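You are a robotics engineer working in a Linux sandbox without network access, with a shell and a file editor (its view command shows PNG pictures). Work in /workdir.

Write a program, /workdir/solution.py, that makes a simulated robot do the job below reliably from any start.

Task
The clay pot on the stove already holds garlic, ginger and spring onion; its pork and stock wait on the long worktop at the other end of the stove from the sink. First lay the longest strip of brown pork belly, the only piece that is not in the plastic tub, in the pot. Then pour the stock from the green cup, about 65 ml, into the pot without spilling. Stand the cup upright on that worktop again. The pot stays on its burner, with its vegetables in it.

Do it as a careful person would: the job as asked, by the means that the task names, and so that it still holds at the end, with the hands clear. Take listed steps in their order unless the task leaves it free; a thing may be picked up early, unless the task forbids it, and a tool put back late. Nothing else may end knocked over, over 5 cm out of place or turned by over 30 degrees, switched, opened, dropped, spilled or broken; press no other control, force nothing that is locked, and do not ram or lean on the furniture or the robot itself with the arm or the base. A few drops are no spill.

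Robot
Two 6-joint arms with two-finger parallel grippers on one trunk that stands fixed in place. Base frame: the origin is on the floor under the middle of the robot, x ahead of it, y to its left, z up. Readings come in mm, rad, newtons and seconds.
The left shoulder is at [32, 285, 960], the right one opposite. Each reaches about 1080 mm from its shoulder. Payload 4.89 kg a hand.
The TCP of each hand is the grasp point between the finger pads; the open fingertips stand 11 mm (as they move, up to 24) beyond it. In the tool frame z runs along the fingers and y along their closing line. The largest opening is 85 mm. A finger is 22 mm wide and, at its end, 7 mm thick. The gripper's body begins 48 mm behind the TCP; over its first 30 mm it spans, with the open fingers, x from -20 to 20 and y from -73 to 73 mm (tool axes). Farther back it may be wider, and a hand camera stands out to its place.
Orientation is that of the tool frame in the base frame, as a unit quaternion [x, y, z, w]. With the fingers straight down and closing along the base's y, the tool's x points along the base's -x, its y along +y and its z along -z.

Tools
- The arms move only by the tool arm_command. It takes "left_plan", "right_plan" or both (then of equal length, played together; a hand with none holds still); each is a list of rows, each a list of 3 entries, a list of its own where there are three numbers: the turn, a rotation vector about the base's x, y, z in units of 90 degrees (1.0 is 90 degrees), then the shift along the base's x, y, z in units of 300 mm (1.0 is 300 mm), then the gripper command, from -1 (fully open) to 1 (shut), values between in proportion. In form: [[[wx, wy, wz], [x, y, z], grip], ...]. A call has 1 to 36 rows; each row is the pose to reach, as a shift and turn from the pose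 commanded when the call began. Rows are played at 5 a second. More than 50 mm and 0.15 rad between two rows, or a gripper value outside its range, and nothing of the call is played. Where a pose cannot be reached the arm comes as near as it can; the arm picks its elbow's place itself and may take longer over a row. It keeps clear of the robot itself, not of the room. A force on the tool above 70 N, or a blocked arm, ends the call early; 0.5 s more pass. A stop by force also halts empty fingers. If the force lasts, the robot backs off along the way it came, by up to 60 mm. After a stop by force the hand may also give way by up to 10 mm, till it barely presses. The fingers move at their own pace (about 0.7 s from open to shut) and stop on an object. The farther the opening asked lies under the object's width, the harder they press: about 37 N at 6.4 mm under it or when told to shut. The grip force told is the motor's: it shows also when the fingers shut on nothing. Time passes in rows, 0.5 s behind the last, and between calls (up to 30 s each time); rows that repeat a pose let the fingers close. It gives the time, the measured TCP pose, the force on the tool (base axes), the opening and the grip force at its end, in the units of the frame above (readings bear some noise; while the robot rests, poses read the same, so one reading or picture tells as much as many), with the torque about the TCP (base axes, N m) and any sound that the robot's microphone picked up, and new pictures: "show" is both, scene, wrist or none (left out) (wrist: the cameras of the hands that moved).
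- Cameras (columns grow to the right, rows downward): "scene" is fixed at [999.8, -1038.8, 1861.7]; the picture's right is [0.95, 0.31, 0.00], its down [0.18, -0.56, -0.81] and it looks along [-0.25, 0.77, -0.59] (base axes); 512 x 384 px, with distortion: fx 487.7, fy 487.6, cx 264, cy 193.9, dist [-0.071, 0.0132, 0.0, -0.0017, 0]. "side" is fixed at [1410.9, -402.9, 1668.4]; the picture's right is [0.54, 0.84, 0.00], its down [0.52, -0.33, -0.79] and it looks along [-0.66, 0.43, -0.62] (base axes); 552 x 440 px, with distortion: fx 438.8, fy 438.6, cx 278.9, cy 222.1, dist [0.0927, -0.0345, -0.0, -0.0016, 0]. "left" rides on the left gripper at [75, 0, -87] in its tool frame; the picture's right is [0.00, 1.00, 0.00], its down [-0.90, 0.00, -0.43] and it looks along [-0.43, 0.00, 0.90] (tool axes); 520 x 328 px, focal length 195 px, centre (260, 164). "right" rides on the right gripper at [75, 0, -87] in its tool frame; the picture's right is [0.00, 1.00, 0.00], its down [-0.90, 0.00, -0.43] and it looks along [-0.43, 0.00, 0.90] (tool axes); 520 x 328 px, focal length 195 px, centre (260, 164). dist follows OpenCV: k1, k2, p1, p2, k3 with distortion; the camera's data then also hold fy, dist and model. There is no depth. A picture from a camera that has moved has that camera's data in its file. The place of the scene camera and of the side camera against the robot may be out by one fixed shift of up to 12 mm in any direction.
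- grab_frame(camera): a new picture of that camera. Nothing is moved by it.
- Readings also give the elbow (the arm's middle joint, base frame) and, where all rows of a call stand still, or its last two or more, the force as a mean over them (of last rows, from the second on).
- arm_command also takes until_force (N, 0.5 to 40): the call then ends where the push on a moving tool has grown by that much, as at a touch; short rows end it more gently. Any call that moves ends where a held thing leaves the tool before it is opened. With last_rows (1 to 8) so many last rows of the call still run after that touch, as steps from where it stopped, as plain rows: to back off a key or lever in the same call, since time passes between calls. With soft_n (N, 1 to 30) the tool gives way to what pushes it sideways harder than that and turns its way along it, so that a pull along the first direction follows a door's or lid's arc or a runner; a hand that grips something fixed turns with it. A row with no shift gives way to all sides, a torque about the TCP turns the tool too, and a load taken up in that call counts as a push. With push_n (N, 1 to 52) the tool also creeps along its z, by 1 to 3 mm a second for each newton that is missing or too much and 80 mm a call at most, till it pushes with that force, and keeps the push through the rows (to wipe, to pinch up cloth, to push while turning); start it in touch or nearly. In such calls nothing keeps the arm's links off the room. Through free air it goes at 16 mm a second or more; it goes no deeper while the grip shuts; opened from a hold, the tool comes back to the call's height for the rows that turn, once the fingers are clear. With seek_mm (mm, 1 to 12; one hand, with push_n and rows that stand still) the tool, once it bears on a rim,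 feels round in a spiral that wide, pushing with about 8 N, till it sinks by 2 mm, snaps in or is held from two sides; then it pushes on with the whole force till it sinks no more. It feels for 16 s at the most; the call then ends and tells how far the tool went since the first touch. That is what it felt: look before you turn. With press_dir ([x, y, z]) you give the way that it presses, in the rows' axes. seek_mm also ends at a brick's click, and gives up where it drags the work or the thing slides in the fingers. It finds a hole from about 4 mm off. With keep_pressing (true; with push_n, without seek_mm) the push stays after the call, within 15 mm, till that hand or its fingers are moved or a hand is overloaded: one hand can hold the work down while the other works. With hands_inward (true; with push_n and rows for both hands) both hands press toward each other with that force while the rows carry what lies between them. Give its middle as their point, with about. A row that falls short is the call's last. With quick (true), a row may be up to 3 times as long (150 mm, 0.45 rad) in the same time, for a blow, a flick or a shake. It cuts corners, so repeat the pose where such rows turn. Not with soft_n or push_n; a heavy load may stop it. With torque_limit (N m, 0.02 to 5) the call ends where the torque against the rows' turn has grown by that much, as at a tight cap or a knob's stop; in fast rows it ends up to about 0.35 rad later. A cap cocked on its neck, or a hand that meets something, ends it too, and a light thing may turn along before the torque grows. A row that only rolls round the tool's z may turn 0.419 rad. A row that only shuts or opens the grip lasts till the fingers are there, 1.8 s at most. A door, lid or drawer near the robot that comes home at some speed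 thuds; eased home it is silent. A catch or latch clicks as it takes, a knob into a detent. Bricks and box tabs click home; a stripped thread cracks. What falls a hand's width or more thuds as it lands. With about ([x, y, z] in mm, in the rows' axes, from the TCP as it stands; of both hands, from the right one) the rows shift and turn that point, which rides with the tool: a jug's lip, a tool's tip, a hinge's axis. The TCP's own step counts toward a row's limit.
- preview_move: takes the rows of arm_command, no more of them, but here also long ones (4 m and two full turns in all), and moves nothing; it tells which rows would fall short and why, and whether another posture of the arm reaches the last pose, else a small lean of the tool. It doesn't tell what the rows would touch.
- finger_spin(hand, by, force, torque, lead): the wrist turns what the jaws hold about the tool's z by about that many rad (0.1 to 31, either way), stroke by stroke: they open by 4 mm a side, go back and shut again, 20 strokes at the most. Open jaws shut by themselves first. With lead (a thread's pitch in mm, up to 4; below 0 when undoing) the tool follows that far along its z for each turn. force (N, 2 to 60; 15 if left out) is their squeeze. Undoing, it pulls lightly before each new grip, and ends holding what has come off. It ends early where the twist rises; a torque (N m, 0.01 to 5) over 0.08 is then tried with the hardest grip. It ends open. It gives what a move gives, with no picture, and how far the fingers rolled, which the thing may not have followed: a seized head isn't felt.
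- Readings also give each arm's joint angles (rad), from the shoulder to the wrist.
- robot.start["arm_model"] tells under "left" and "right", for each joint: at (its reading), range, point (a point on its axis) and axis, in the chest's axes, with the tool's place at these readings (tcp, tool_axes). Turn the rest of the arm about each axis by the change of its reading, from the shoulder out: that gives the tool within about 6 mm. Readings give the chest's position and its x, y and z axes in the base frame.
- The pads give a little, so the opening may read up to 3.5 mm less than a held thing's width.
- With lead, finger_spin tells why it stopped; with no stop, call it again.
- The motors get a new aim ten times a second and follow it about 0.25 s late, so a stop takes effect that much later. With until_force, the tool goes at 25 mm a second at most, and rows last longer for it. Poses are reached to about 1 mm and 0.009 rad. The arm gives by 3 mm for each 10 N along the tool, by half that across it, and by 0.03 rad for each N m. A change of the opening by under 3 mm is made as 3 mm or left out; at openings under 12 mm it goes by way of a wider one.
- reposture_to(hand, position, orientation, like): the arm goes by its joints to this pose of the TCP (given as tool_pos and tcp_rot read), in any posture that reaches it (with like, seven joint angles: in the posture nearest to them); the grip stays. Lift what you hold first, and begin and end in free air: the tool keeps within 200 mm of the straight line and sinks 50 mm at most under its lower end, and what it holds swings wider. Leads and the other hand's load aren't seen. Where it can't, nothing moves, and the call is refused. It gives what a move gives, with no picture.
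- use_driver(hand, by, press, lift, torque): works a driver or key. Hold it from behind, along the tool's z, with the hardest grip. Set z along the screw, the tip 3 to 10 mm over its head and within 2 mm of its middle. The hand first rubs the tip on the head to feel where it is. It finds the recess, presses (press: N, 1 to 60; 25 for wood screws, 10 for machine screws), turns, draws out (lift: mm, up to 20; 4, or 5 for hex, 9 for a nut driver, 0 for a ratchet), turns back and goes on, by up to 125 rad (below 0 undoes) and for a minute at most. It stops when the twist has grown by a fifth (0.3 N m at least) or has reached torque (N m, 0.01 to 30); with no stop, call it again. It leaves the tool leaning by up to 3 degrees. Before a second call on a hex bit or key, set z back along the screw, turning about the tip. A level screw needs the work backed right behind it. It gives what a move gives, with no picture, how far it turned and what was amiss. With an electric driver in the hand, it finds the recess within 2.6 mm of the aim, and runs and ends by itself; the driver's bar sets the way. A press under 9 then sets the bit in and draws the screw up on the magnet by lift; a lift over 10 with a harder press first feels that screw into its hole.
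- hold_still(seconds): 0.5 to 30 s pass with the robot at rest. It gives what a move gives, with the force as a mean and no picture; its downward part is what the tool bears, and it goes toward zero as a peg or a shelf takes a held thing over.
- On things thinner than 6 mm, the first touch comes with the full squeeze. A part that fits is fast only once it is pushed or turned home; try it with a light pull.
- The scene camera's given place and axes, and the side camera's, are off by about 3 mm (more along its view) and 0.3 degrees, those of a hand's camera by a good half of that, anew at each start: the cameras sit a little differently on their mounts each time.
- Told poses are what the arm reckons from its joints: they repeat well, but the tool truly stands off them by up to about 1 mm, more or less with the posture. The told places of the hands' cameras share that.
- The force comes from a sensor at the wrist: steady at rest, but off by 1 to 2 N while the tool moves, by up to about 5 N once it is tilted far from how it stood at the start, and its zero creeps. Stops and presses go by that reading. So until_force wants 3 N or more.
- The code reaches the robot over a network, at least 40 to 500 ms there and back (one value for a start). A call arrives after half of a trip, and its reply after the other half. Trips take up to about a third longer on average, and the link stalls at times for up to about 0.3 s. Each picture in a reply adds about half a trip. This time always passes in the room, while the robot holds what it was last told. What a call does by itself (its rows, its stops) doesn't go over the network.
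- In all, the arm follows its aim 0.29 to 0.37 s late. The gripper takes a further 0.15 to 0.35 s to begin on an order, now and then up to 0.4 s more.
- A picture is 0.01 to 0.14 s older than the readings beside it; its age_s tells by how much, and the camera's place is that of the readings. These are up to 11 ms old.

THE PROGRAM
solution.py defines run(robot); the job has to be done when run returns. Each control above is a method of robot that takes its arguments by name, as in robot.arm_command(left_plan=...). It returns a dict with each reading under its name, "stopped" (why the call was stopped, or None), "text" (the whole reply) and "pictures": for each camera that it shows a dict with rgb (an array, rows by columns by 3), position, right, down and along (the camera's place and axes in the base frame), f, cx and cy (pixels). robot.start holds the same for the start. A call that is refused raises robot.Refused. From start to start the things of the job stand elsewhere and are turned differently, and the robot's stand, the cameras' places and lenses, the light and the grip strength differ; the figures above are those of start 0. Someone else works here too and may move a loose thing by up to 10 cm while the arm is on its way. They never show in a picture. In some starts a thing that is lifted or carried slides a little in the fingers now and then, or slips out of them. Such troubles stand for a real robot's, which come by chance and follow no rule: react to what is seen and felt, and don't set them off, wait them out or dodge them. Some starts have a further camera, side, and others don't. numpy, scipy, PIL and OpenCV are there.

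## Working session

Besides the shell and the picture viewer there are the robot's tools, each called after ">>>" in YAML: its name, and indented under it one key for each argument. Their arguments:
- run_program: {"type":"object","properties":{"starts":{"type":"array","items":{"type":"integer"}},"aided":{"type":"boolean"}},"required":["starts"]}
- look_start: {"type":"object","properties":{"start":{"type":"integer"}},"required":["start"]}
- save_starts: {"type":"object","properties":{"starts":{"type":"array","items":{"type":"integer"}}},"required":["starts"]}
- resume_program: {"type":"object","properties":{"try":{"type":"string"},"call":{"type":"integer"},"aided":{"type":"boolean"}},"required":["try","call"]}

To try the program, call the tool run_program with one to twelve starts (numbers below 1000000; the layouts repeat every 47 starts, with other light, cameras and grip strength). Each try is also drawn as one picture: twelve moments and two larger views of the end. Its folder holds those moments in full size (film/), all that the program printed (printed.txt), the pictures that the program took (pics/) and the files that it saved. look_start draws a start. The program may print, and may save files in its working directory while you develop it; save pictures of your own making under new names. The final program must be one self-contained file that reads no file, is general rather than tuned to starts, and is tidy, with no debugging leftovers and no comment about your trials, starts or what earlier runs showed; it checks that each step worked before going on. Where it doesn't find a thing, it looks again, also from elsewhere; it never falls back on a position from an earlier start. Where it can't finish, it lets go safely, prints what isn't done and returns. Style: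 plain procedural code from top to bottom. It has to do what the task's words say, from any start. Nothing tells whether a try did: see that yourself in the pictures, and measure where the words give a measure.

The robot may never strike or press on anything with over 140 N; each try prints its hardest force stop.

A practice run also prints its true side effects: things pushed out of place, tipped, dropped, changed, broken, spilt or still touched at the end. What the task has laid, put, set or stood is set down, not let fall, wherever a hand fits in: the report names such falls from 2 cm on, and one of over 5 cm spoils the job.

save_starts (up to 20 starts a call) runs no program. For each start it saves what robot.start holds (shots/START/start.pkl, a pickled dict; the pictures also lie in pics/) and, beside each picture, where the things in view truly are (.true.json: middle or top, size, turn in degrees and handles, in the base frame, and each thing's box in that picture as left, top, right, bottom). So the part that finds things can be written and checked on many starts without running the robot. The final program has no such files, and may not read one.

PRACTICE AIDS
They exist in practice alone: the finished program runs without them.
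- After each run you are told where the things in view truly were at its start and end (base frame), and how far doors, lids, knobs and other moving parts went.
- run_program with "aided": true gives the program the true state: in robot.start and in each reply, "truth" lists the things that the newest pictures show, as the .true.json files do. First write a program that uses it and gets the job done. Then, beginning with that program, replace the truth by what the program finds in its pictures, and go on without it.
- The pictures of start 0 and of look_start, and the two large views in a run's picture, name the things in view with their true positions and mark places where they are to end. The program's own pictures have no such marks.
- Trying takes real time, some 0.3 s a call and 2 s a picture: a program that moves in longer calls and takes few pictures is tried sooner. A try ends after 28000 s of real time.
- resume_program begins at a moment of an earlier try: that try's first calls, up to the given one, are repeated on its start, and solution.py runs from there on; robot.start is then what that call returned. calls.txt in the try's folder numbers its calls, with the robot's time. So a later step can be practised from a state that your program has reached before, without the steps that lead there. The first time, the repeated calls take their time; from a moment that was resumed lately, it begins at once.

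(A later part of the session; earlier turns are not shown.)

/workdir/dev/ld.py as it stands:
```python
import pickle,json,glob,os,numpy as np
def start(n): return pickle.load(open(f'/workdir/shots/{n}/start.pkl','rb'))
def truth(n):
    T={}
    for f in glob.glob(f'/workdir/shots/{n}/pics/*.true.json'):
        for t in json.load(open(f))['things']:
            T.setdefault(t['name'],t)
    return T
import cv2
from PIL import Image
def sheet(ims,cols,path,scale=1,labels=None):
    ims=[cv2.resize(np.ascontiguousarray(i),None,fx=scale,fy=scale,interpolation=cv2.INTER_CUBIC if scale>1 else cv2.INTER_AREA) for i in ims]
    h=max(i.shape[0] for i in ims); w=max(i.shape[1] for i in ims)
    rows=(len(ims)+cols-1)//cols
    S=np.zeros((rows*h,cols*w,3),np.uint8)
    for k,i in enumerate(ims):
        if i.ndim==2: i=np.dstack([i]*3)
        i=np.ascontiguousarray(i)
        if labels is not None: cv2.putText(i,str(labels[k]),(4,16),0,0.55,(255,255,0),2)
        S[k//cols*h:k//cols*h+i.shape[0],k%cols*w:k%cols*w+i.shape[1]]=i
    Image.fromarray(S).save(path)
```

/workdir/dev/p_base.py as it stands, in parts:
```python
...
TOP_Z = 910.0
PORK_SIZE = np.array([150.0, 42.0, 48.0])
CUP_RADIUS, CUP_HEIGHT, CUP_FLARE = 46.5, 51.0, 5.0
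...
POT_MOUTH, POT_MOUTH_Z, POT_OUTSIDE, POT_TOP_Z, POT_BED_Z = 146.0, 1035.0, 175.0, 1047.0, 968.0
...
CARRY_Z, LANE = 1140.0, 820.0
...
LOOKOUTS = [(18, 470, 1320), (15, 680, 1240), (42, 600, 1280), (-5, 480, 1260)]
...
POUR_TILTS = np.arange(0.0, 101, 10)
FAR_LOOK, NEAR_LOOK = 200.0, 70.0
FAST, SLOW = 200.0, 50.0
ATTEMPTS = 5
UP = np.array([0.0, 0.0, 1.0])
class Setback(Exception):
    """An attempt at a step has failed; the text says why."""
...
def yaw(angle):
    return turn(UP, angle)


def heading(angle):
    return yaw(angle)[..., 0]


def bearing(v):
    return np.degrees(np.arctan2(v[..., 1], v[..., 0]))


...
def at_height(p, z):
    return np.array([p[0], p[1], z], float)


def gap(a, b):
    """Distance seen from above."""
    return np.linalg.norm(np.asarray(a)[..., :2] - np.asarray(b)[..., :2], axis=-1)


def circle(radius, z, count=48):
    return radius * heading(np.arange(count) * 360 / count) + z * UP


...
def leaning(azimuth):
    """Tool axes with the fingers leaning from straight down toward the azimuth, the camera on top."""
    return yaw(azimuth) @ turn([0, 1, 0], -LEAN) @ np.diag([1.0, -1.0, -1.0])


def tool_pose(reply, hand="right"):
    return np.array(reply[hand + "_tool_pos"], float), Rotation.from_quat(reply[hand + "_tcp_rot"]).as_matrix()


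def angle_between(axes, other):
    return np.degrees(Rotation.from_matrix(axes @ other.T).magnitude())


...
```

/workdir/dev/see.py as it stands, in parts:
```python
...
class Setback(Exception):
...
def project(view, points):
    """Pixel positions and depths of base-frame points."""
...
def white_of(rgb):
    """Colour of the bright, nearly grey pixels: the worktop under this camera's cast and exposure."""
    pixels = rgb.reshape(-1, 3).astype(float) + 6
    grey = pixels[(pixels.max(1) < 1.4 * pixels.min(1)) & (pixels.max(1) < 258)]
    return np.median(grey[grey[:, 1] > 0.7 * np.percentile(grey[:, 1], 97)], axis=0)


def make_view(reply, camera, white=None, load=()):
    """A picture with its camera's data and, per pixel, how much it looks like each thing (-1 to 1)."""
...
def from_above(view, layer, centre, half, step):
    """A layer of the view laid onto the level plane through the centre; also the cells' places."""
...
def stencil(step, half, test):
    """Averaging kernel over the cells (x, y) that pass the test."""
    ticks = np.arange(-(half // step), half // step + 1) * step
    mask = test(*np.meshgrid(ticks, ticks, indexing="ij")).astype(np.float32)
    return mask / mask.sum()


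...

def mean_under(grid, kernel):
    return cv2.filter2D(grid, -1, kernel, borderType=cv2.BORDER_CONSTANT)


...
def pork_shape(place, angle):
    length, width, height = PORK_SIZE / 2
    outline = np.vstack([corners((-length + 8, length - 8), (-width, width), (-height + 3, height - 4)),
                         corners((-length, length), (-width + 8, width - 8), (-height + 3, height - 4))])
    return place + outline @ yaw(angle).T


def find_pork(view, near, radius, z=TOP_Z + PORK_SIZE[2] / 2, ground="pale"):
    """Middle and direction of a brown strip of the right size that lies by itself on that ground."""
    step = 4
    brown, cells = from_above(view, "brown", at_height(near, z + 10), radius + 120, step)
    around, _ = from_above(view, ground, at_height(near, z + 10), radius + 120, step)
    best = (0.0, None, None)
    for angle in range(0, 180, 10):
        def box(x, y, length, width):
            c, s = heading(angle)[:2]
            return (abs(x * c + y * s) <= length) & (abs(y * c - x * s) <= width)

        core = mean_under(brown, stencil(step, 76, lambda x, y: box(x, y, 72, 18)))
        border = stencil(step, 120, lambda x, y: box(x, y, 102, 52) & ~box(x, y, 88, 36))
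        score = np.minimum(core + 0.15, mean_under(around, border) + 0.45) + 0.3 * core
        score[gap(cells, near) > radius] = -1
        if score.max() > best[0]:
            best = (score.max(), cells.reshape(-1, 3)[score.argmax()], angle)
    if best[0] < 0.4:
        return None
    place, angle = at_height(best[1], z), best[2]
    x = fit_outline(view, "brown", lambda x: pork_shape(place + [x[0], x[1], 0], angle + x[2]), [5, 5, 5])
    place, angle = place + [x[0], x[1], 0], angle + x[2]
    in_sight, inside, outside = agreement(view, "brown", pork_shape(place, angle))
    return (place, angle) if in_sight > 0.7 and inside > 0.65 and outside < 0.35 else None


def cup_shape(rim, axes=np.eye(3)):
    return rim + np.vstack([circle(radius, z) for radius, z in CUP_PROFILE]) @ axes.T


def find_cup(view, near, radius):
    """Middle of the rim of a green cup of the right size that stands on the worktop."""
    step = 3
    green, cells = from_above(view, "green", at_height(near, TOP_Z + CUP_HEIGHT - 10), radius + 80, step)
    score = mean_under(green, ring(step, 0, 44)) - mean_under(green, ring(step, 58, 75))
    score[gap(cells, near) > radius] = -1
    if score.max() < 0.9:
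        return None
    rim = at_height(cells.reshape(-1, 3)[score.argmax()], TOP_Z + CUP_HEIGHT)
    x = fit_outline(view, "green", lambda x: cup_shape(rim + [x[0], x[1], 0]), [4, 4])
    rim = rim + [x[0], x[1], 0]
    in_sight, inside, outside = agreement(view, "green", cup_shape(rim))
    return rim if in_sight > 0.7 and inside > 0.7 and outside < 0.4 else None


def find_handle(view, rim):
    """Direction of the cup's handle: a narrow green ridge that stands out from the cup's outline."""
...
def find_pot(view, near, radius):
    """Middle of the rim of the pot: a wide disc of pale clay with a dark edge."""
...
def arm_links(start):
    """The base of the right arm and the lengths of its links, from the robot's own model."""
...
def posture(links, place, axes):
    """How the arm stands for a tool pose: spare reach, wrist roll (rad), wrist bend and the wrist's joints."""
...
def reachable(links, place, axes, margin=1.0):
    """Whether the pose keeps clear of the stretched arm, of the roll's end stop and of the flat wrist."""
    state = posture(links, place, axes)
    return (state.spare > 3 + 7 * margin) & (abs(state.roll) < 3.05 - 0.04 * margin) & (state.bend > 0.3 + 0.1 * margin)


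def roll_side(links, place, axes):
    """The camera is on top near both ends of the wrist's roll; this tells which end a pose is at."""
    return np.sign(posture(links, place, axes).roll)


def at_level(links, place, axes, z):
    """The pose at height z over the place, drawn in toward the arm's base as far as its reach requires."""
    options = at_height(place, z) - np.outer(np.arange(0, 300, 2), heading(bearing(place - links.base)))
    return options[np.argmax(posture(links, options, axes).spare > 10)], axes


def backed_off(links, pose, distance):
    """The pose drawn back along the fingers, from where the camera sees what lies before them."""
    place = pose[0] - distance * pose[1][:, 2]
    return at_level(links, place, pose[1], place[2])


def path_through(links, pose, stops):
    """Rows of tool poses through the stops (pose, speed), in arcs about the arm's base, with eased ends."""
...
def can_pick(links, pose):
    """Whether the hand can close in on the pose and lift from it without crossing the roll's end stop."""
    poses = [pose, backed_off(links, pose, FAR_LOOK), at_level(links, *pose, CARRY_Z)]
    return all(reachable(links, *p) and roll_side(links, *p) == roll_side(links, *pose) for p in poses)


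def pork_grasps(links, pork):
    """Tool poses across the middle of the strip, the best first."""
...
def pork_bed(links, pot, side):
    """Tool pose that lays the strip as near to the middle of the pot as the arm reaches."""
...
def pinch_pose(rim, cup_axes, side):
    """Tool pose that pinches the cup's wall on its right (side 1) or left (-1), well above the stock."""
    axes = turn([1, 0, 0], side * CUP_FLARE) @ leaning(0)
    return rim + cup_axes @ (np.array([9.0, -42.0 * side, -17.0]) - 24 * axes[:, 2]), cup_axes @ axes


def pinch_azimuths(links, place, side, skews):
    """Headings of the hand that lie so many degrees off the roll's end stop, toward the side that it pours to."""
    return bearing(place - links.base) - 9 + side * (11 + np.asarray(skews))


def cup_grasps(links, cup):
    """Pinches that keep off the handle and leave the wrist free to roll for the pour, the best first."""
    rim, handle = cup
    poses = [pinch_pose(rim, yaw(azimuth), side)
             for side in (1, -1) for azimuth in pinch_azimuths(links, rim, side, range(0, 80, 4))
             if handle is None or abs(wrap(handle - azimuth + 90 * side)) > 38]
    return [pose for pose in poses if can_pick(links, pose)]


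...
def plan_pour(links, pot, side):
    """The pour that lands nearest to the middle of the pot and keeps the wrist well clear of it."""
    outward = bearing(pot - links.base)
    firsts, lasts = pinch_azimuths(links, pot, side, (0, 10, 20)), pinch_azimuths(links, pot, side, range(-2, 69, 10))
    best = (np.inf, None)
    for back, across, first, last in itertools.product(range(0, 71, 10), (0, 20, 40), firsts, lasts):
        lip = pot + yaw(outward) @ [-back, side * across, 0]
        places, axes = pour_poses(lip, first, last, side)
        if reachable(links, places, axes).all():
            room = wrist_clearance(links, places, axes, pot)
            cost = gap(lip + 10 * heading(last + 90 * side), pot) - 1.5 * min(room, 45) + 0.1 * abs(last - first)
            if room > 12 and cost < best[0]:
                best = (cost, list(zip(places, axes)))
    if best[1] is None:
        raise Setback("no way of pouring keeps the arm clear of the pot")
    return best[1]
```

```bash
cd /workdir/dev; python - <<'E'
s=open('p_plan.py').read()
s=s.replace('''def cup_grasps(links, cup):''','''def cup_grasps(links, cup, sides):''').replace("for side in (1, -1) for azimuth","for side in sides for azimuth")
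s=s.replace('''    if best[1] is None:
        raise Setback("no way of pouring keeps the arm clear of the pot")
    return best[1]''','''    return best[1]''').replace('keeps the wrist well clear of it."""','keeps the wrist well clear of it, or None."""')
open('p_plan.py','w').write(s)
s=open('p_see.py').read()
s=s.replace('''def find_pork(view, near, radius, z=TOP_Z + PORK_SIZE[2] / 2, ground="pale"):
    """Middle and direction of a brown strip of the right size that lies by itself on that ground."""
    step = 4
    brown, cells = from_above(view, "brown", at_height(near, z + 10), radius + 120, step)
    around, _ = from_above(view, ground, at_height(near, z + 10), radius + 120, step)
''','''def find_pork(view, near, radius):
    """Middle and direction of a brown strip of the right size that lies by itself on the worktop."""
    step, z = 4, TOP_Z + PORK_SIZE[2] / 2
    brown, cells = from_above(view, "brown", at_height(near, z + 10), radius + 120, step)
    around, _ = from_above(view, "pale", at_height(near, z + 10), radius + 120, step)
''')
s=s.replace('''        def box(x, y, length, width):
            c, s = heading(angle)[:2]
            return (abs(x * c + y * s) <= length) & (abs(y * c - x * s) <= width)

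        core = mean_under(brown, stencil(step, 76, lambda x, y: box(x, y, 72, 18)))
        border = stencil(step, 120, lambda x, y: box(x, y, 102, 52) & ~box(x, y, 88, 36))
        score = np.minimum(core + 0.15, mean_under(around, border) + 0.45) + 0.3 * core
''','''        core = mean_under(brown, bar(step, angle, (72, 18)))
        border = mean_under(around, bar(step, angle, (102, 52), (88, 36)))
        score = np.minimum(core + 0.15, border + 0.45) + 0.3 * core
''')
s=s.replace('''def mean_under(''','''def bar(step, angle, outer, inner=(-1, -1)):
    """Averaging kernel over a turned rectangle (half length, half width), less the inner one."""
    def within(x, y, size):
        c, s = heading(angle)[:2]
        return (abs(x * c + y * s) <= size[0]) & (abs(y * c - x * s) <= size[1])

    return stencil(step, np.hypot(*outer), lambda x, y: within(x, y, outer) & ~within(x, y, inner))


def mean_under(''')
s=s.replace('''    """Middle of the rim of a green cup of the right size that stands on the worktop."""''','''    """Middle of the rim, and the handle's direction, of a green cup that stands upright on the worktop."""''')
s=s.replace('''    return rim if in_sight > 0.7 and inside > 0.7 and outside < 0.4 else None''','''    return (rim, find_handle(view, rim)) if in_sight > 0.6 and inside > 0.7 and outside < 0.4 else None''')
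s+='''

def pork_in_pot(view, pot):
    """Whether a dark strip of the pork's size lies between the paler things in the pot."""
    step = 4
    dark, cells = from_above(view, "dark", at_height(pot, POT_BED_Z + 30), 220, step)
    scores = [mean_under(dark, bar(step, angle, (68, 16))) - 0.5 * mean_under(dark, bar(step, angle, (60, 44), (61, 30)))
              for angle in range(0, 180, 10)]
    return np.max(scores, axis=0)[gap(cells, pot) < 70].max() > 0.6


def free_spots(view, near, radius):
    """Places on the worktop, each with its distance from the nearest thing or edge."""
    step = 5
    bare, cells = from_above(view, "bare", at_height(near, TOP_Z), radius, step)
    room = step * cv2.distanceTransform(np.pad(bare > 0, 1).astype(np.uint8), cv2.DIST_L2, 5)[1:-1, 1:-1]
    wide = room > CUP_RADIUS + 12
    return cells[wide], room[wide]


def stock_in_cup(view, rim):
    """Whether the floor of the upright cup is yellower than its wall."""
    def yellowness(points):
        pixels = project(view, rim + points)[0][None].astype(np.float32)
        yellow, seen = (cv2.remap(view[layer].astype(np.float32), pixels, None, cv2.INTER_LINEAR) for layer in ("yellow", "seen"))
        return np.median(yellow[seen > 0.9])

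    floor = np.vstack([circle(radius, -36) for radius in (6, 12, 18)])
    wall = np.vstack([circle(40.5, z) for z in (-8, -12, -16)])
    return yellowness(floor) - yellowness(wall)
'''
open('p_see.py','w').write(s)
E
cat p_base.py p_see.py p_plan.py > see.py
cat > t10.py <<'E'
from ld import *; from see import *
import see
ims=[]
for d in ['007_start2','007_start3','007_start4','007_start5','007_start6']:
    L=pickle.load(open(f'../runs/{d}/log.pkl','rb')); n=int(d[-1]); pot=at_height(truth(n)['clay pot']['centre'],1035)
    W=white_of(start(n)['pictures']['right']['rgb'])
    v=make_view(L[11],'right',W); k=find_pot(v,pot,200)
    out=[]
    for i in (17,18,19,20,25,26,27):
        r=L[i]
        if 'right' not in r['pictures']: continue
        p,R=tool_pose(r); g=pinch_pose(np.zeros(3),np.eye(3),1); Rc=R@g[1].T; rim=p-Rc@g[0]
        out.append((i,round(float(stock_in_cup(make_view(r,'right',W),rim)),2)))
    c=make_view(L[12],'right',W); t=truth(n)['green cup']; rim=t['centre']-12*heading(t['yaw']); f=find_cup(c,rim,150)
    print(d,(k-pot).round(1),pork_in_pot(v,pot),out,f and ((f[0]-rim)[:2].round(1),f[1],t['yaw']))
    ims+=[np.uint8((v['dark']+1)*127)]
sheet(ims,3,'/tmp/a.png',.7)
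E
python t10.py
```

```text
007_start2 [1.  2.1 0. ] True [(17, 0.04), (18, 0.17), (19, 0.24), (20, 0.25), (25, -0.03), (26, -0.03), (27, -0.08)] (array([0.9, 5.2]), np.int64(126), 127.0)
007_start3 [-5.9 -0.2  0. ] True [(17, 0.09), (18, 0.17), (19, 0.24), (20, 0.26), (25, -0.04), (26, 0.03), (27, -0.02)] (array([-0.4,  2.8]), np.int64(126), 127.0)
007_start4 [-6.  -0.6  0. ] True [(17, 0.08), (18, 0.19), (19, 0.23), (20, 0.24), (25, -0.09), (26, -0.09), (27, -0.09)] (array([2.2, 2.7]), np.int64(126), 127.0)
007_start5 [1.4 0.4 0. ] True [(17, 0.08), (18, 0.07), (19, 0.24), (20, 0.25), (25, 0.0), (26, -0.07), (27, -0.01)] (array([ 0.5, -1.4]), np.int64(126), 127.0)
007_start6 [-4.7 -3.4  0. ] True [(17, 0.11), (18, 0.16), (19, 0.22), (20, 0.23), (25, -0.07), (26, -0.07), (27, -0.08)] (array([1.1, 0.1]), np.int64(126), 127.0)
```

View /tmp/a.png

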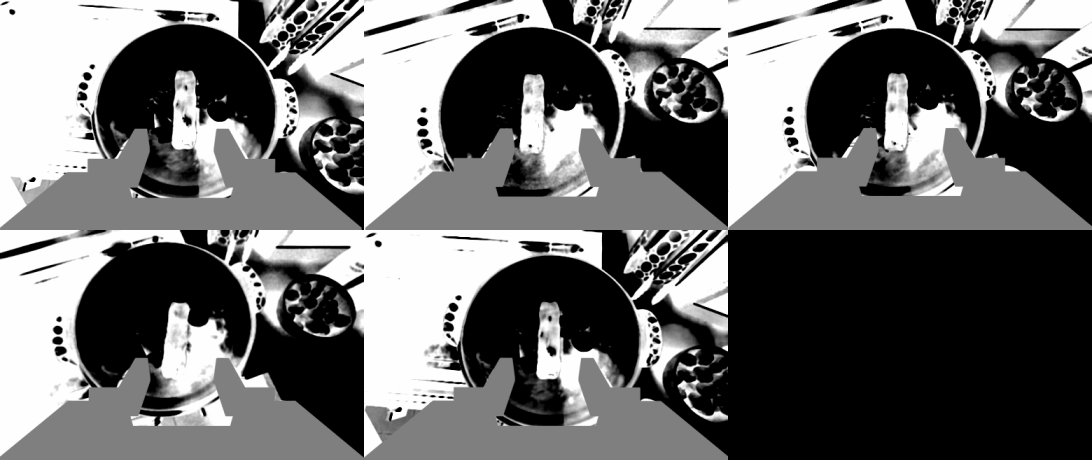

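```bash
cd /workdir/dev; sed -i 's/    return yellowness(floor) - yellowness(wall)/    return yellowness(floor) - yellowness(wall) > 0.12/' p_see.py
cat > p_job.py <<'E'


# ---------------------------------------------------------------- moving

def begin(robot):
    """What the program keeps track of; load is the held thing's outline in the tool frame."""
    start = robot.start
    return SimpleNamespace(robot=robot, reply=start, links=arm_links(start), opening=85.0, load=None, rests=[],
                           white=white_of(start["pictures"]["right"]["rgb"]), pot=None, cup=None)


def play(arm, places, axes, hand="right", **options):
    """Send rows of tool poses. Returns whether a touch ended them, where one was asked for."""
    grip = 1 - 2 * arm.opening / 85
    for first in range(0, len(places), 36):
        here, now = tool_pose(arm.reply, hand)
        turns = Rotation.from_matrix(axes[first:first + 36] @ now.T).as_rotvec() / (np.pi / 2)
        shifts = (places[first:first + 36] - here) / 300
        rows = [[spin.tolist(), shift.tolist(), grip] for spin, shift in zip(turns, shifts)]
        arm.reply = arm.robot.arm_command(**{hand + "_plan": rows}, **options)
        stopped = arm.reply["stopped"]
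        if arm.load is not None and arm.reply["right_grip_width"] < 2:
            arm.load = None
            raise Setback("the load slipped out of the fingers")
        if stopped and "until_force" in options:
            return True
        if stopped:
            raise Setback(stopped)
    if np.linalg.norm(tool_pose(arm.reply, hand)[0] - places[-1]) > 12:
        raise Setback("the arm fell short of its aim")
    return False


def glide(arm, *stops):
    play(arm, *path_through(arm.links, tool_pose(arm.reply), stops))


def feel_toward(arm, goal, speed, force):
    """Go straight toward the goal; returns whether the hand or its load touched something on the way."""
    here, axes = tool_pose(arm.reply)
    count = int(np.ceil(5 * np.linalg.norm(goal - here) / speed))
    return play(arm, np.linspace(here, goal, count + 1)[1:], np.array([axes] * count), until_force=force)


def set_fingers(arm, opening):
    arm.opening = opening
    here, axes = tool_pose(arm.reply)
    play(arm, np.array([here, here]), np.array([axes, axes]))
    return arm.reply["right_grip_width"]


def rise(arm):
    """Lift the hand clear of the things on the worktop and of the pot."""
    here, axes = tool_pose(arm.reply)
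    if here[2] < CARRY_Z - 25:
        glide(arm, (at_level(arm.links, here, axes, here[2] + 25), SLOW), (at_level(arm.links, here, axes, CARRY_Z), FAST))


def travel(arm, pose):
    """Take the empty hand to a pose; if the wrist has to roll round for it, that is done high up."""
    here = tool_pose(arm.reply)
    direct = reachable(arm.links, *path_through(arm.links, here, [(pose, FAST)]), margin=0).all()
    if not direct or angle_between(pose[1], here[1]) > 100:
        rise(arm)
        place, axes = at_level(arm.links, *pose, max(pose[0][2], CARRY_Z))
        like = [0.2, 0.3, 0.0, 1.2, 1.9, 1.57, float(posture(arm.links, place, axes).roll)]
        arm.reply = arm.robot.reposture_to(hand="right", position=place.tolist(), like=like,
                                           orientation=Rotation.from_matrix(axes).as_quat().tolist())
        if arm.reply["stopped"]:
            raise Setback(arm.reply["stopped"])
    glide(arm, (pose, FAST))


def route(arm, pose):
    """Stops that lift a load, take it along the lane and end high above the pose."""
    links = arm.links
    here, axes = tool_pose(arm.reply)
    stops = [(at_level(links, here, axes, here[2] + lift), speed)
             for lift, speed in ((20, SLOW), (90, 130)) if here[2] + lift < CARRY_Z]
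    goal = bearing(pose[0] - links.base)
    for angle in (bearing(here - links.base), goal):
        stops.append((at_level(links, links.base + LANE * heading(angle), yaw(angle - goal) @ pose[1], CARRY_Z), FAST))
    return stops + [(at_level(links, *pose, CARRY_Z), 160)]


def park_left_hand(arm):
    """Move the idle hand out to its side, away from the stove."""
    here, axes = tool_pose(arm.reply, "left")
    share = (1 - np.cos(np.linspace(0, np.pi, 21)[1:])) / 2
    play(arm, here + np.outer(share, at_height(PARKING, here[2]) - here), np.array([axes] * len(share)), "left")


# ---------------------------------------------------------------- looking and handling

def look(arm, camera="right"):
    reply = {**arm.reply, "pictures": arm.robot.grab_frame(camera=camera)["pictures"]}
    if camera != "right":
        return make_view(reply, camera)
    return make_view(reply, camera, arm.white, [] if arm.load is None else [arm.load])


def views_of_kitchen(arm):
    """Fresh pictures from one lookout after another, then from the fixed cameras."""
    arm.opening = 85.0
    for angle, radius, z in LOOKOUTS:
        travel(arm, (at_height(arm.links.base + radius * heading(angle), z), leaning(angle + 5)))
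        view = look(arm)
        arm.white = white_of(view["rgb"])
        yield view
    for camera in arm.robot.start["pictures"]:
        if camera not in ("left", "right"):
            yield look(arm, camera)


def search(arm, views, find, name):
    """The thing as the first of the views that shows it has it, and that view."""
    for view in views:
        thing = find(view, arm.links.base + 720 * heading(15), 620)
        if thing is not None:
            return thing, view
    raise Setback(f"{name} is nowhere to be seen")


def close_in(arm, thing, find, grasps, opening):
    """Approach with a look from afar and one from near by, till the thing is seen to lie still before the fingers."""
    arm.opening = opening
    distance = FAR_LOOK
    for _ in range(8):
        options = grasps(thing)
        if not options:
            raise Setback("there is no way to take hold")
        side = roll_side(arm.links, *tool_pose(arm.reply))
        grasp = next((pose for pose in options[:6] if roll_side(arm.links, *pose) == side), options[0])
        travel(arm, backed_off(arm.links, grasp, distance))
        before, thing = thing, find(look(arm), thing[0], 170)
        if thing is None:
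            raise Setback("the thing is not where it was seen")
        if distance == FAR_LOOK:
            distance = NEAR_LOOK
            continue
        fresh = min(grasps(thing), key=lambda pose: angle_between(pose[1], grasp[1]), default=None)
        if gap(thing[0], before[0]) < 15 and fresh and any(angle_between(pose[1], grasp[1]) < 3 for pose in [fresh]):
            return thing, fresh
        distance = FAR_LOOK
        glide(arm, (backed_off(arm.links, grasp, distance), FAST))
    raise Setback("the thing does not lie still")


def take(arm, grasp, widths, outline):
    """Feel the way to the grasp pose and shut the fingers on something of the right width."""
    glide(arm, (backed_off(arm.links, grasp, NEAR_LOOK - 15), SLOW))
    if feel_toward(arm, grasp[0], 22, 5) and np.linalg.norm(tool_pose(arm.reply)[0] - grasp[0]) > 5:
        raise Setback("the fingers met something on their way")
    opening = arm.opening
    if not widths[0] < set_fingers(arm, 0) < widths[1]:
        set_fingers(arm, opening)
        raise Setback("the fingers did not get the right hold")
    arm.load, arm.release, arm.rests = (outline - grasp[0]) @ grasp[1], opening, [grasp]


def set_down(arm, pose, highest):
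    """Lower the load till it stands, no more than so far above the pose, then let go and rise."""
    place, axes = pose
    for _ in range(4):
        before = tool_pose(arm.reply)[0]
        if not feel_toward(arm, at_height(place, max(before[2] - 60, place[2] - 30)), 10, 3):
            raise Setback("nothing was felt under the load")
        height = tool_pose(arm.reply)[0][2]
        if before[2] - height < 4:
            break
    if height > place[2] + highest:
        raise Setback("something is in the way under the load")
    arm.load = None
    set_fingers(arm, arm.release)
    rise(arm)


def put_on_worktop(arm):
    """Set the load down on the first of its resting places that proves free."""
    while arm.load is not None:
        pose = arm.rests.pop(0)
        try:
            glide(arm, *route(arm, pose), (at_level(arm.links, *pose, pose[0][2] + 28), 130))
            set_down(arm, pose, 22 if arm.rests else np.inf)
        except Setback as why:
            if not arm.rests or arm.load is None:
                raise
            print("Trying another place:", why)


# ---------------------------------------------------------------- the job

def inspect_pot(arm):
    """Measure the pot from close by; returns whether the pork lies in it."""
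    views = views_of_kitchen(arm)
    if arm.pot is None:
        views = itertools.chain((make_view(arm.robot.start, camera) for camera in arm.robot.start["pictures"]), views)
    rough = arm.pot
    for _ in range(4):
        if rough is None:
            rough, _ = search(arm, views, find_pot, "the pot")
        outward = bearing(rough - arm.links.base)
        side = roll_side(arm.links, *tool_pose(arm.reply))
        arm.opening = 85.0
        travel(arm, (at_height(rough - 150 * heading(outward), 1170), leaning(pinch_azimuths(arm.links, rough, side, 4))))
        view = look(arm)
        arm.pot = rough = find_pot(view, rough, 150)
        if arm.pot is not None:
            return pork_in_pot(view, arm.pot)
    raise Setback("the pot cannot be made out from close by")


def pot_has_moved(arm):
    """Look at the pot again, past the load, and take its new place if it has one."""
    pot = find_pot(look(arm), arm.pot, 130)
    moved = pot is not None and gap(pot, arm.pot) > 25
    if moved:
        arm.pot = pot
    return moved


def lay_pork(arm):
    links = arm.links
    if inspect_pot(arm) and arm.rests:
        return
    pork, _ = search(arm, views_of_kitchen(arm), find_pork, "the pork strip")
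    pork, grasp = close_in(arm, pork, find_pork, lambda pork: pork_grasps(links, pork), 75.0)
    side = roll_side(links, *grasp)
    bed = pork_bed(links, arm.pot, side)
    take(arm, grasp, (30, 54), pork_shape(*pork))
    glide(arm, *route(arm, bed))
    if pot_has_moved(arm):
        bed = pork_bed(links, arm.pot, side)
    glide(arm, *((at_level(links, *bed, bed[0][2] + height), speed) for height, speed in ((90, 130), (30, 90))))
    set_down(arm, bed, 28)
    if not inspect_pot(arm):
        raise Setback("the pork is not seen in the pot")


def cup_rests(arm, spots, side):
    """Poses that stand the cup on roomy places near the stove, the best first."""
    places, room = spots
    score = np.minimum(room, 95) - 0.04 * gap(places, arm.pot)
    rests = []
    while len(rests) < 3 and (score > -np.inf).any():
        rim = places[score.argmax()] + CUP_HEIGHT * UP
        pose = pinch_pose(rim, yaw(pinch_azimuths(arm.links, rim, side, 6)), side)
        usable = can_pick(arm.links, pose) and gap(rim, arm.links.base) < LANE + 100
        score[gap(places, rim) < (70 if usable else 15)] = -np.inf
        rests += [pose] * usable
    return rests


def tip_cup(arm, poses, side):
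    """Pour, let the cup run out and right it again; returns whether it is seen to be empty."""
    speeds = np.interp(POUR_TILTS, [0, 30, 40, 80, 100], [100, 150, 88, 88, 150])
    try:
        glide(arm, *zip(poses, speeds))
        arm.reply = arm.robot.hold_still(seconds=1.0)
    finally:
        reached = np.argmin([angle_between(axes, tool_pose(arm.reply)[1]) for _, axes in poses])
        glide(arm, *((pose, FAST) for pose in poses[reached::-1]), (at_level(arm.links, *poses[0], CARRY_Z), 130))
    place, axes = tool_pose(arm.reply)
    offset, pinch_axes = pinch_pose(np.zeros(3), np.eye(3), side)
    view = make_view({**arm.reply, **arm.robot.grab_frame(camera="right")}, "right", arm.white)
    return not stock_in_cup(view, place - axes @ pinch_axes.T @ offset)


def pour_stock(arm):
    links = arm.links
    pours = {side: plan_pour(links, arm.pot, side) for side in (1, -1)}
    sides = [side for side in pours if pours[side]]
    cup, view = search(arm, views_of_kitchen(arm), find_cup, "the green cup")
    spots = free_spots(view, links.base + 720 * heading(15), 400)
    cup, grasp = close_in(arm, cup, find_cup, lambda cup: cup_grasps(links, cup, sides), 26.0)
    side = roll_side(links, *grasp)
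    rests, poses = cup_rests(arm, spots, side), pours[side]
    take(arm, grasp, (3.5, 11), cup_shape(cup[0]))
    arm.rests[:0] = rests
    first_width = arm.reply["right_grip_width"]
    glide(arm, *route(arm, poses[0]))
    if pot_has_moved(arm):
        raise Setback("the pot has been moved")
    if arm.reply["right_grip_width"] < first_width - 1.6:
        raise Setback("the cup has slid too far in the fingers to pour with")
    if not tip_cup(arm, poses, side) and not tip_cup(arm, poses, side):
        raise Setback("stock is still seen in the cup")


def stand_cup(arm):
    if arm.load is not None:
        put_on_worktop(arm)
        place, axes = tool_pose(arm.reply)
        glide(arm, (backed_off(arm.links, (place, axes), 100), FAST))
    search(arm, itertools.chain([look(arm)], views_of_kitchen(arm)), find_cup, "an upright green cup")


def let_go(arm):
    """After a setback: put down what is held, and lift the hand clear."""
    try:
        put_on_worktop(arm)
        rise(arm)
    except (Setback, arm.robot.Refused) as why:
        print("Could not get clear:", why)


def succeeds(arm, step):
    for _ in range(ATTEMPTS):
        try:
            step(arm)
            return True
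        except (Setback, arm.robot.Refused) as why:
            print("Setback:", why)
            let_go(arm)
    return False


def run(robot):
    arm = begin(robot)
    steps = [("move the left hand aside", park_left_hand), ("lay the pork in the pot", lay_pork),
             ("pour the stock into the pot", pour_stock), ("stand the cup on the worktop", stand_cup)]
    while steps and succeeds(arm, steps[0][1]):
        steps.pop(0)
    print("Not done: " + "; ".join(name for name, _ in steps) if steps else "Done.")
E
sed -i 's/^FAR_LOOK, NEAR_LOOK/PARKING = (340.0, 560.0)\nFAR_LOOK, NEAR_LOOK/' p_base.py
cat > p_log.py <<'E'


import pickle, time
_run = run
class _Logged:
    def __init__(s, r): s.r, s.log, s.start, s.Refused, s.t = r, [('start', {}, r.start, 0)], r.start, r.Refused, time.process_time()
    def __getattr__(s, n):
        def f(**k):
            cpu = time.process_time() - s.t
            x = getattr(s.r, n)(**k); s.log.append((n, k, x, cpu)); s.t = time.process_time(); return x
        return f
def run(robot):
    L = _Logged(robot)
    try: _run(L)
    finally: pickle.dump(L.log, open('log.pkl', 'wb'))
E
cat > mk.sh <<'E'
cd /workdir/dev; cat p_base.py p_see.py p_plan.py p_job.py > see.py; cp see.py ../solution.py
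if [ "$1" != final ]; then cat p_log.py >> ../solution.py; fi; python -c "import see"
E
sh mk.sh
```

```text
(no output)
```

>>> run_program:
  starts: [3]
  aided: true

```text
start 3: the program crashed; ended at 77 s after 30 calls; force stops 0; side effects: none; picture: runs/008_start3/film.png
truly, at the start (base frame, mm): long pork belly strip middle [722.0, -249.0, 934.0], turned -41.0 degrees; clay pot middle [778.0, 283.0, 993.0], turned -135.0 degrees; green cup middle [1008.0, -171.0, 935.0], turned 127.0 degrees; worktop top [651.0, -665.0, 910.0], turned -135.0 degrees
truly, at the end (base frame, mm): long pork belly strip middle [776.0, 287.0, 986.0], turned 27.0 degrees; clay pot middle [778.0, 283.0, 993.0], turned -135.0 degrees; green cup middle [1008.0, -171.0, 935.0], turned 127.0 degrees; small white bowl middle [923.0, -241.0, 931.0], turned -135.0 degrees; rock sugar lump middle [1034.0, -296.0, 924.0], turned -133.0 degrees; star anise middle [1016.0, -315.0, 930.0], turned -102.0 degrees; star anise middle [1007.0, -308.0, 921.0], turned -135.0 degrees; spice bowl middle [1027.0, -320.0, 930.0], turned -135.0 degrees; rock sugar lump middle [1051.0, -305.0, 924.0], turned -135.0 degrees; star anise middle [1006.0, -331.0, 923.0], turned -116.0 degrees; cinnamon stick middle [1038.0, -337.0, 924.0], turned -154.0 degrees; oil bottle middle [1058.0, -96.0, 1039.0], turned -132.0 degrees; sugar spoon middle [874.0, -341.0, 951.0], turned -70.0 degrees; sugar jar middle [865.0, -322.0, 937.0], turned -135.0 degrees; goji berry box middle [1122.0, -243.0, 923.0], turned -123.0 degrees; empty glass jar middle [915.0, -380.0, 939.0], turned -135.0 degrees
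truly, parts that move: front left burner knob turns from 0 (shut) to 270 (open) degrees: 0 at the start, 0 to 0 on the way, 0 at the end; front right burner knob turns from 0 (shut) to 270 (open) degrees: 180 at the start, 180 to 180 on the way, 180 at the end
Traceback (most recent call last):
  File "solution.py", line 815, in run
    try: _run(L)
         ~~~~^^^
  File "solution.py", line 799, in run
    while steps and succeeds(arm, steps[0][1]):
                    ~~~~~~~~^^^^^^^^^^^^^^^^^^
  File "solution.py", line 787, in succeeds
    step(arm)
    ~~~~^^^^^
  File "solution.py", line 754, in pour_stock
    rests, poses = cup_rests(arm, spots, side), pours[side]
                   ~~~~~~~~~^^^^^^^^^^^^^^^^^^
  File "solution.py", line 727, in cup_rests
    rests += [pose] * usable
             ~~~~~~~^~~~~~~~
TypeError: can't multiply sequence by non-int of type 'numpy.bool'
```

```bash
cd /workdir/dev; python - <<'E'
s=open('p_job.py').read()
s=s.replace('''        rests += [pose] * usable
''','''        if usable:
            rests.append(pose)
''')
open('p_job.py','w').write(s)
E
sh mk.sh
cat > show.py <<'E'
import sys
from ld import *; from see import *
d=glob.glob(f'/workdir/runs/{sys.argv[1]}*')[0]; L=pickle.load(open(d+'/log.pkl','rb')); ims=[]; lab=[]
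for i,(n,k,r,cpu) in enumerate(L):
    if len(sys.argv)>2 and 'right_tool_pos' in r:
        print(i,n[:4],len(k.get('right_plan',[])) or '',round(r['time'],1),'cpu%.1f'%cpu if cpu>.15 else '',np.round(r['right_tool_pos']).astype(int),r['right_grip_width'],r['right_wrist_force'][2],(r['stopped'] or '')[:60])
    if 'right' in r.get('pictures',{}): ims.append(r['pictures']['right']['rgb']); lab.append(i)
sheet(ims,4,'/tmp/a.png',.7,lab)
E
```

```text
(no output)
```

>>> run_program:
  starts: [3]
  aided: true

```text
start 3: the program ran to its end; ended at 125 s after 46 calls; force stops 0; side effects: none; picture: runs/009_start3/film.png
truly, at the start (base frame, mm): long pork belly strip middle [722.0, -249.0, 934.0], turned -41.0 degrees; clay pot middle [778.0, 283.0, 993.0], turned -135.0 degrees; green cup middle [1008.0, -171.0, 935.0], turned 127.0 degrees; worktop top [651.0, -665.0, 910.0], turned -135.0 degrees
truly, at the end (base frame, mm): long pork belly strip middle [767.0, 291.0, 983.0], turned 23.0 degrees; clay pot middle [778.0, 283.0, 993.0], turned -135.0 degrees; green cup middle [813.0, -84.0, 935.0], turned 142.0 degrees; lid middle [1058.0, -96.0, 1163.0], turned -132.0 degrees; small white bowl middle [923.0, -241.0, 931.0], turned -135.0 degrees; peeled chestnut middle [954.0, -39.0, 962.0], turned 118.0 degrees; sugar spoon middle [874.0, -341.0, 951.0], turned -70.0 degrees; peeled chestnut middle [923.0, -19.0, 952.0], turned 127.0 degrees; peeled chestnut middle [949.0, -17.0, 966.0], turned -140.0 degrees; peeled chestnut middle [919.0, 5.0, 963.0], turned 111.0 degrees; sugar jar middle [865.0, -322.0, 937.0], turned -135.0 degrees; peeled chestnut middle [941.0, 17.0, 973.0], turned 46.0 degrees; lid middle [1097.0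, -30.0, 1153.0], turned -83.0 degrees; oil bottle middle [1058.0, -96.0, 1039.0], turned -132.0 degrees; peeled chestnut middle [948.0, -32.0, 944.0], turned -71.0 degrees; peeled chestnut middle [966.0, 6.0, 973.0], turned 126.0 degrees
truly, parts that move: front left burner knob turns from 0 (shut) to 270 (open) degrees: 0 at the start, 0 to 0 on the way, 0 at the end
Done.
```

```bash
cd /workdir/dev; python show.py 009_start3 v
```

```text
0 star  0.0  [ 376  -94 1241] 85.2 0.0 
1 arm_  4.9  [ 376  -94 1241] 85.2 -0.1 
2 repo  8.8  [ 679  187 1170] 85.2 -0.1 
3 arm_ 4 10.5  [ 679  187 1170] 85.2 0.0 
5 arm_ 16 15.2  [ 507 -275 1320] 85.2 -0.1 
7 repo  22.6 cpu0.4 [ 622 -165 1140] 85.2 0.7 
8 arm_ 4 24.4  [ 622 -165 1101] 75.3 0.5 
10 arm_ 7 27.3 cpu0.2 [ 689 -213  998] 75.3 0.2 
12 arm_ 5 29.9  [ 692 -219  986] 75.3 0.5 
13 arm_ 13 33.4  [ 718 -241  943] 75.3 0.2 
14 arm_ 2 36.1  [ 718 -241  943] 39.1 0.9 
15 arm_ 29 42.9  [ 754  265 1140] 39.1 -2.9 
17 arm_ 9 46.2  [ 770  280 1031] 38.8 -2.2 
18 arm_ 31 51.1  [770 280 997] 38.8 -1.4 stopped in row 21 (right hand): the force on the tool change
19 arm_ 14 52.6  [770 280 996] 38.8 -0.4 stopped in row 4 (right hand): the force on the tool changed
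20 arm_ 2 54.4  [770 280 997] 74.7 1.0 
21 arm_ 9 57.1  [ 755  265 1140] 74.7 0.1 
22 arm_ 7 59.5  [ 669  181 1170] 84.9 0.5 
24 repo  67.6 cpu0.3 [ 507 -275 1320] 84.9 0.0 
25 arm_ 4 69.3  [ 507 -275 1320] 84.9 0.4 
27 arm_ 15 73.8 cpu0.2 [ 913 -266 1120] 26.4 1.0 
29 arm_ 7 76.7  [ 982 -237 1018] 26.4 1.1 
31 arm_ 5 79.2  [ 990 -235 1007] 26.4 0.7 
32 arm_ 13 82.8  [1021 -221  963] 26.4 0.7 
33 arm_ 2 84.6  [1021 -220  963] 8.1 2.2 
34 arm_ 28 91.1  [ 818  201 1140] 7.8 -1.8 
36 arm_ 35 99.6  [ 743  271 1167] 7.8 -2.4 
37 hold  101.3  [ 743  271 1167] 7.8 -2.4 
38 arm_ 21 106.5  [ 818  201 1140] 7.8 -2.0 
40 arm_ 20 111.9  [ 838 -129  991] 7.8 -1.0 
41 arm_ 29 116.0  [ 839 -129  964] 7.8 1.1 stopped in row 16 (right hand): the force on the tool change
42 arm_ 16 117.4  [ 839 -129  964] 7.8 1.0 stopped in row 3 (right hand): the force on the tool changed
43 arm_ 2 119.3  [ 839 -129  964] 26.0 0.2 
44 arm_ 10 122.3  [ 838 -128 1140] 26.0 -0.1 
45 arm_ 6 124.5  [ 790 -167 1219] 26.0 0.2 
```

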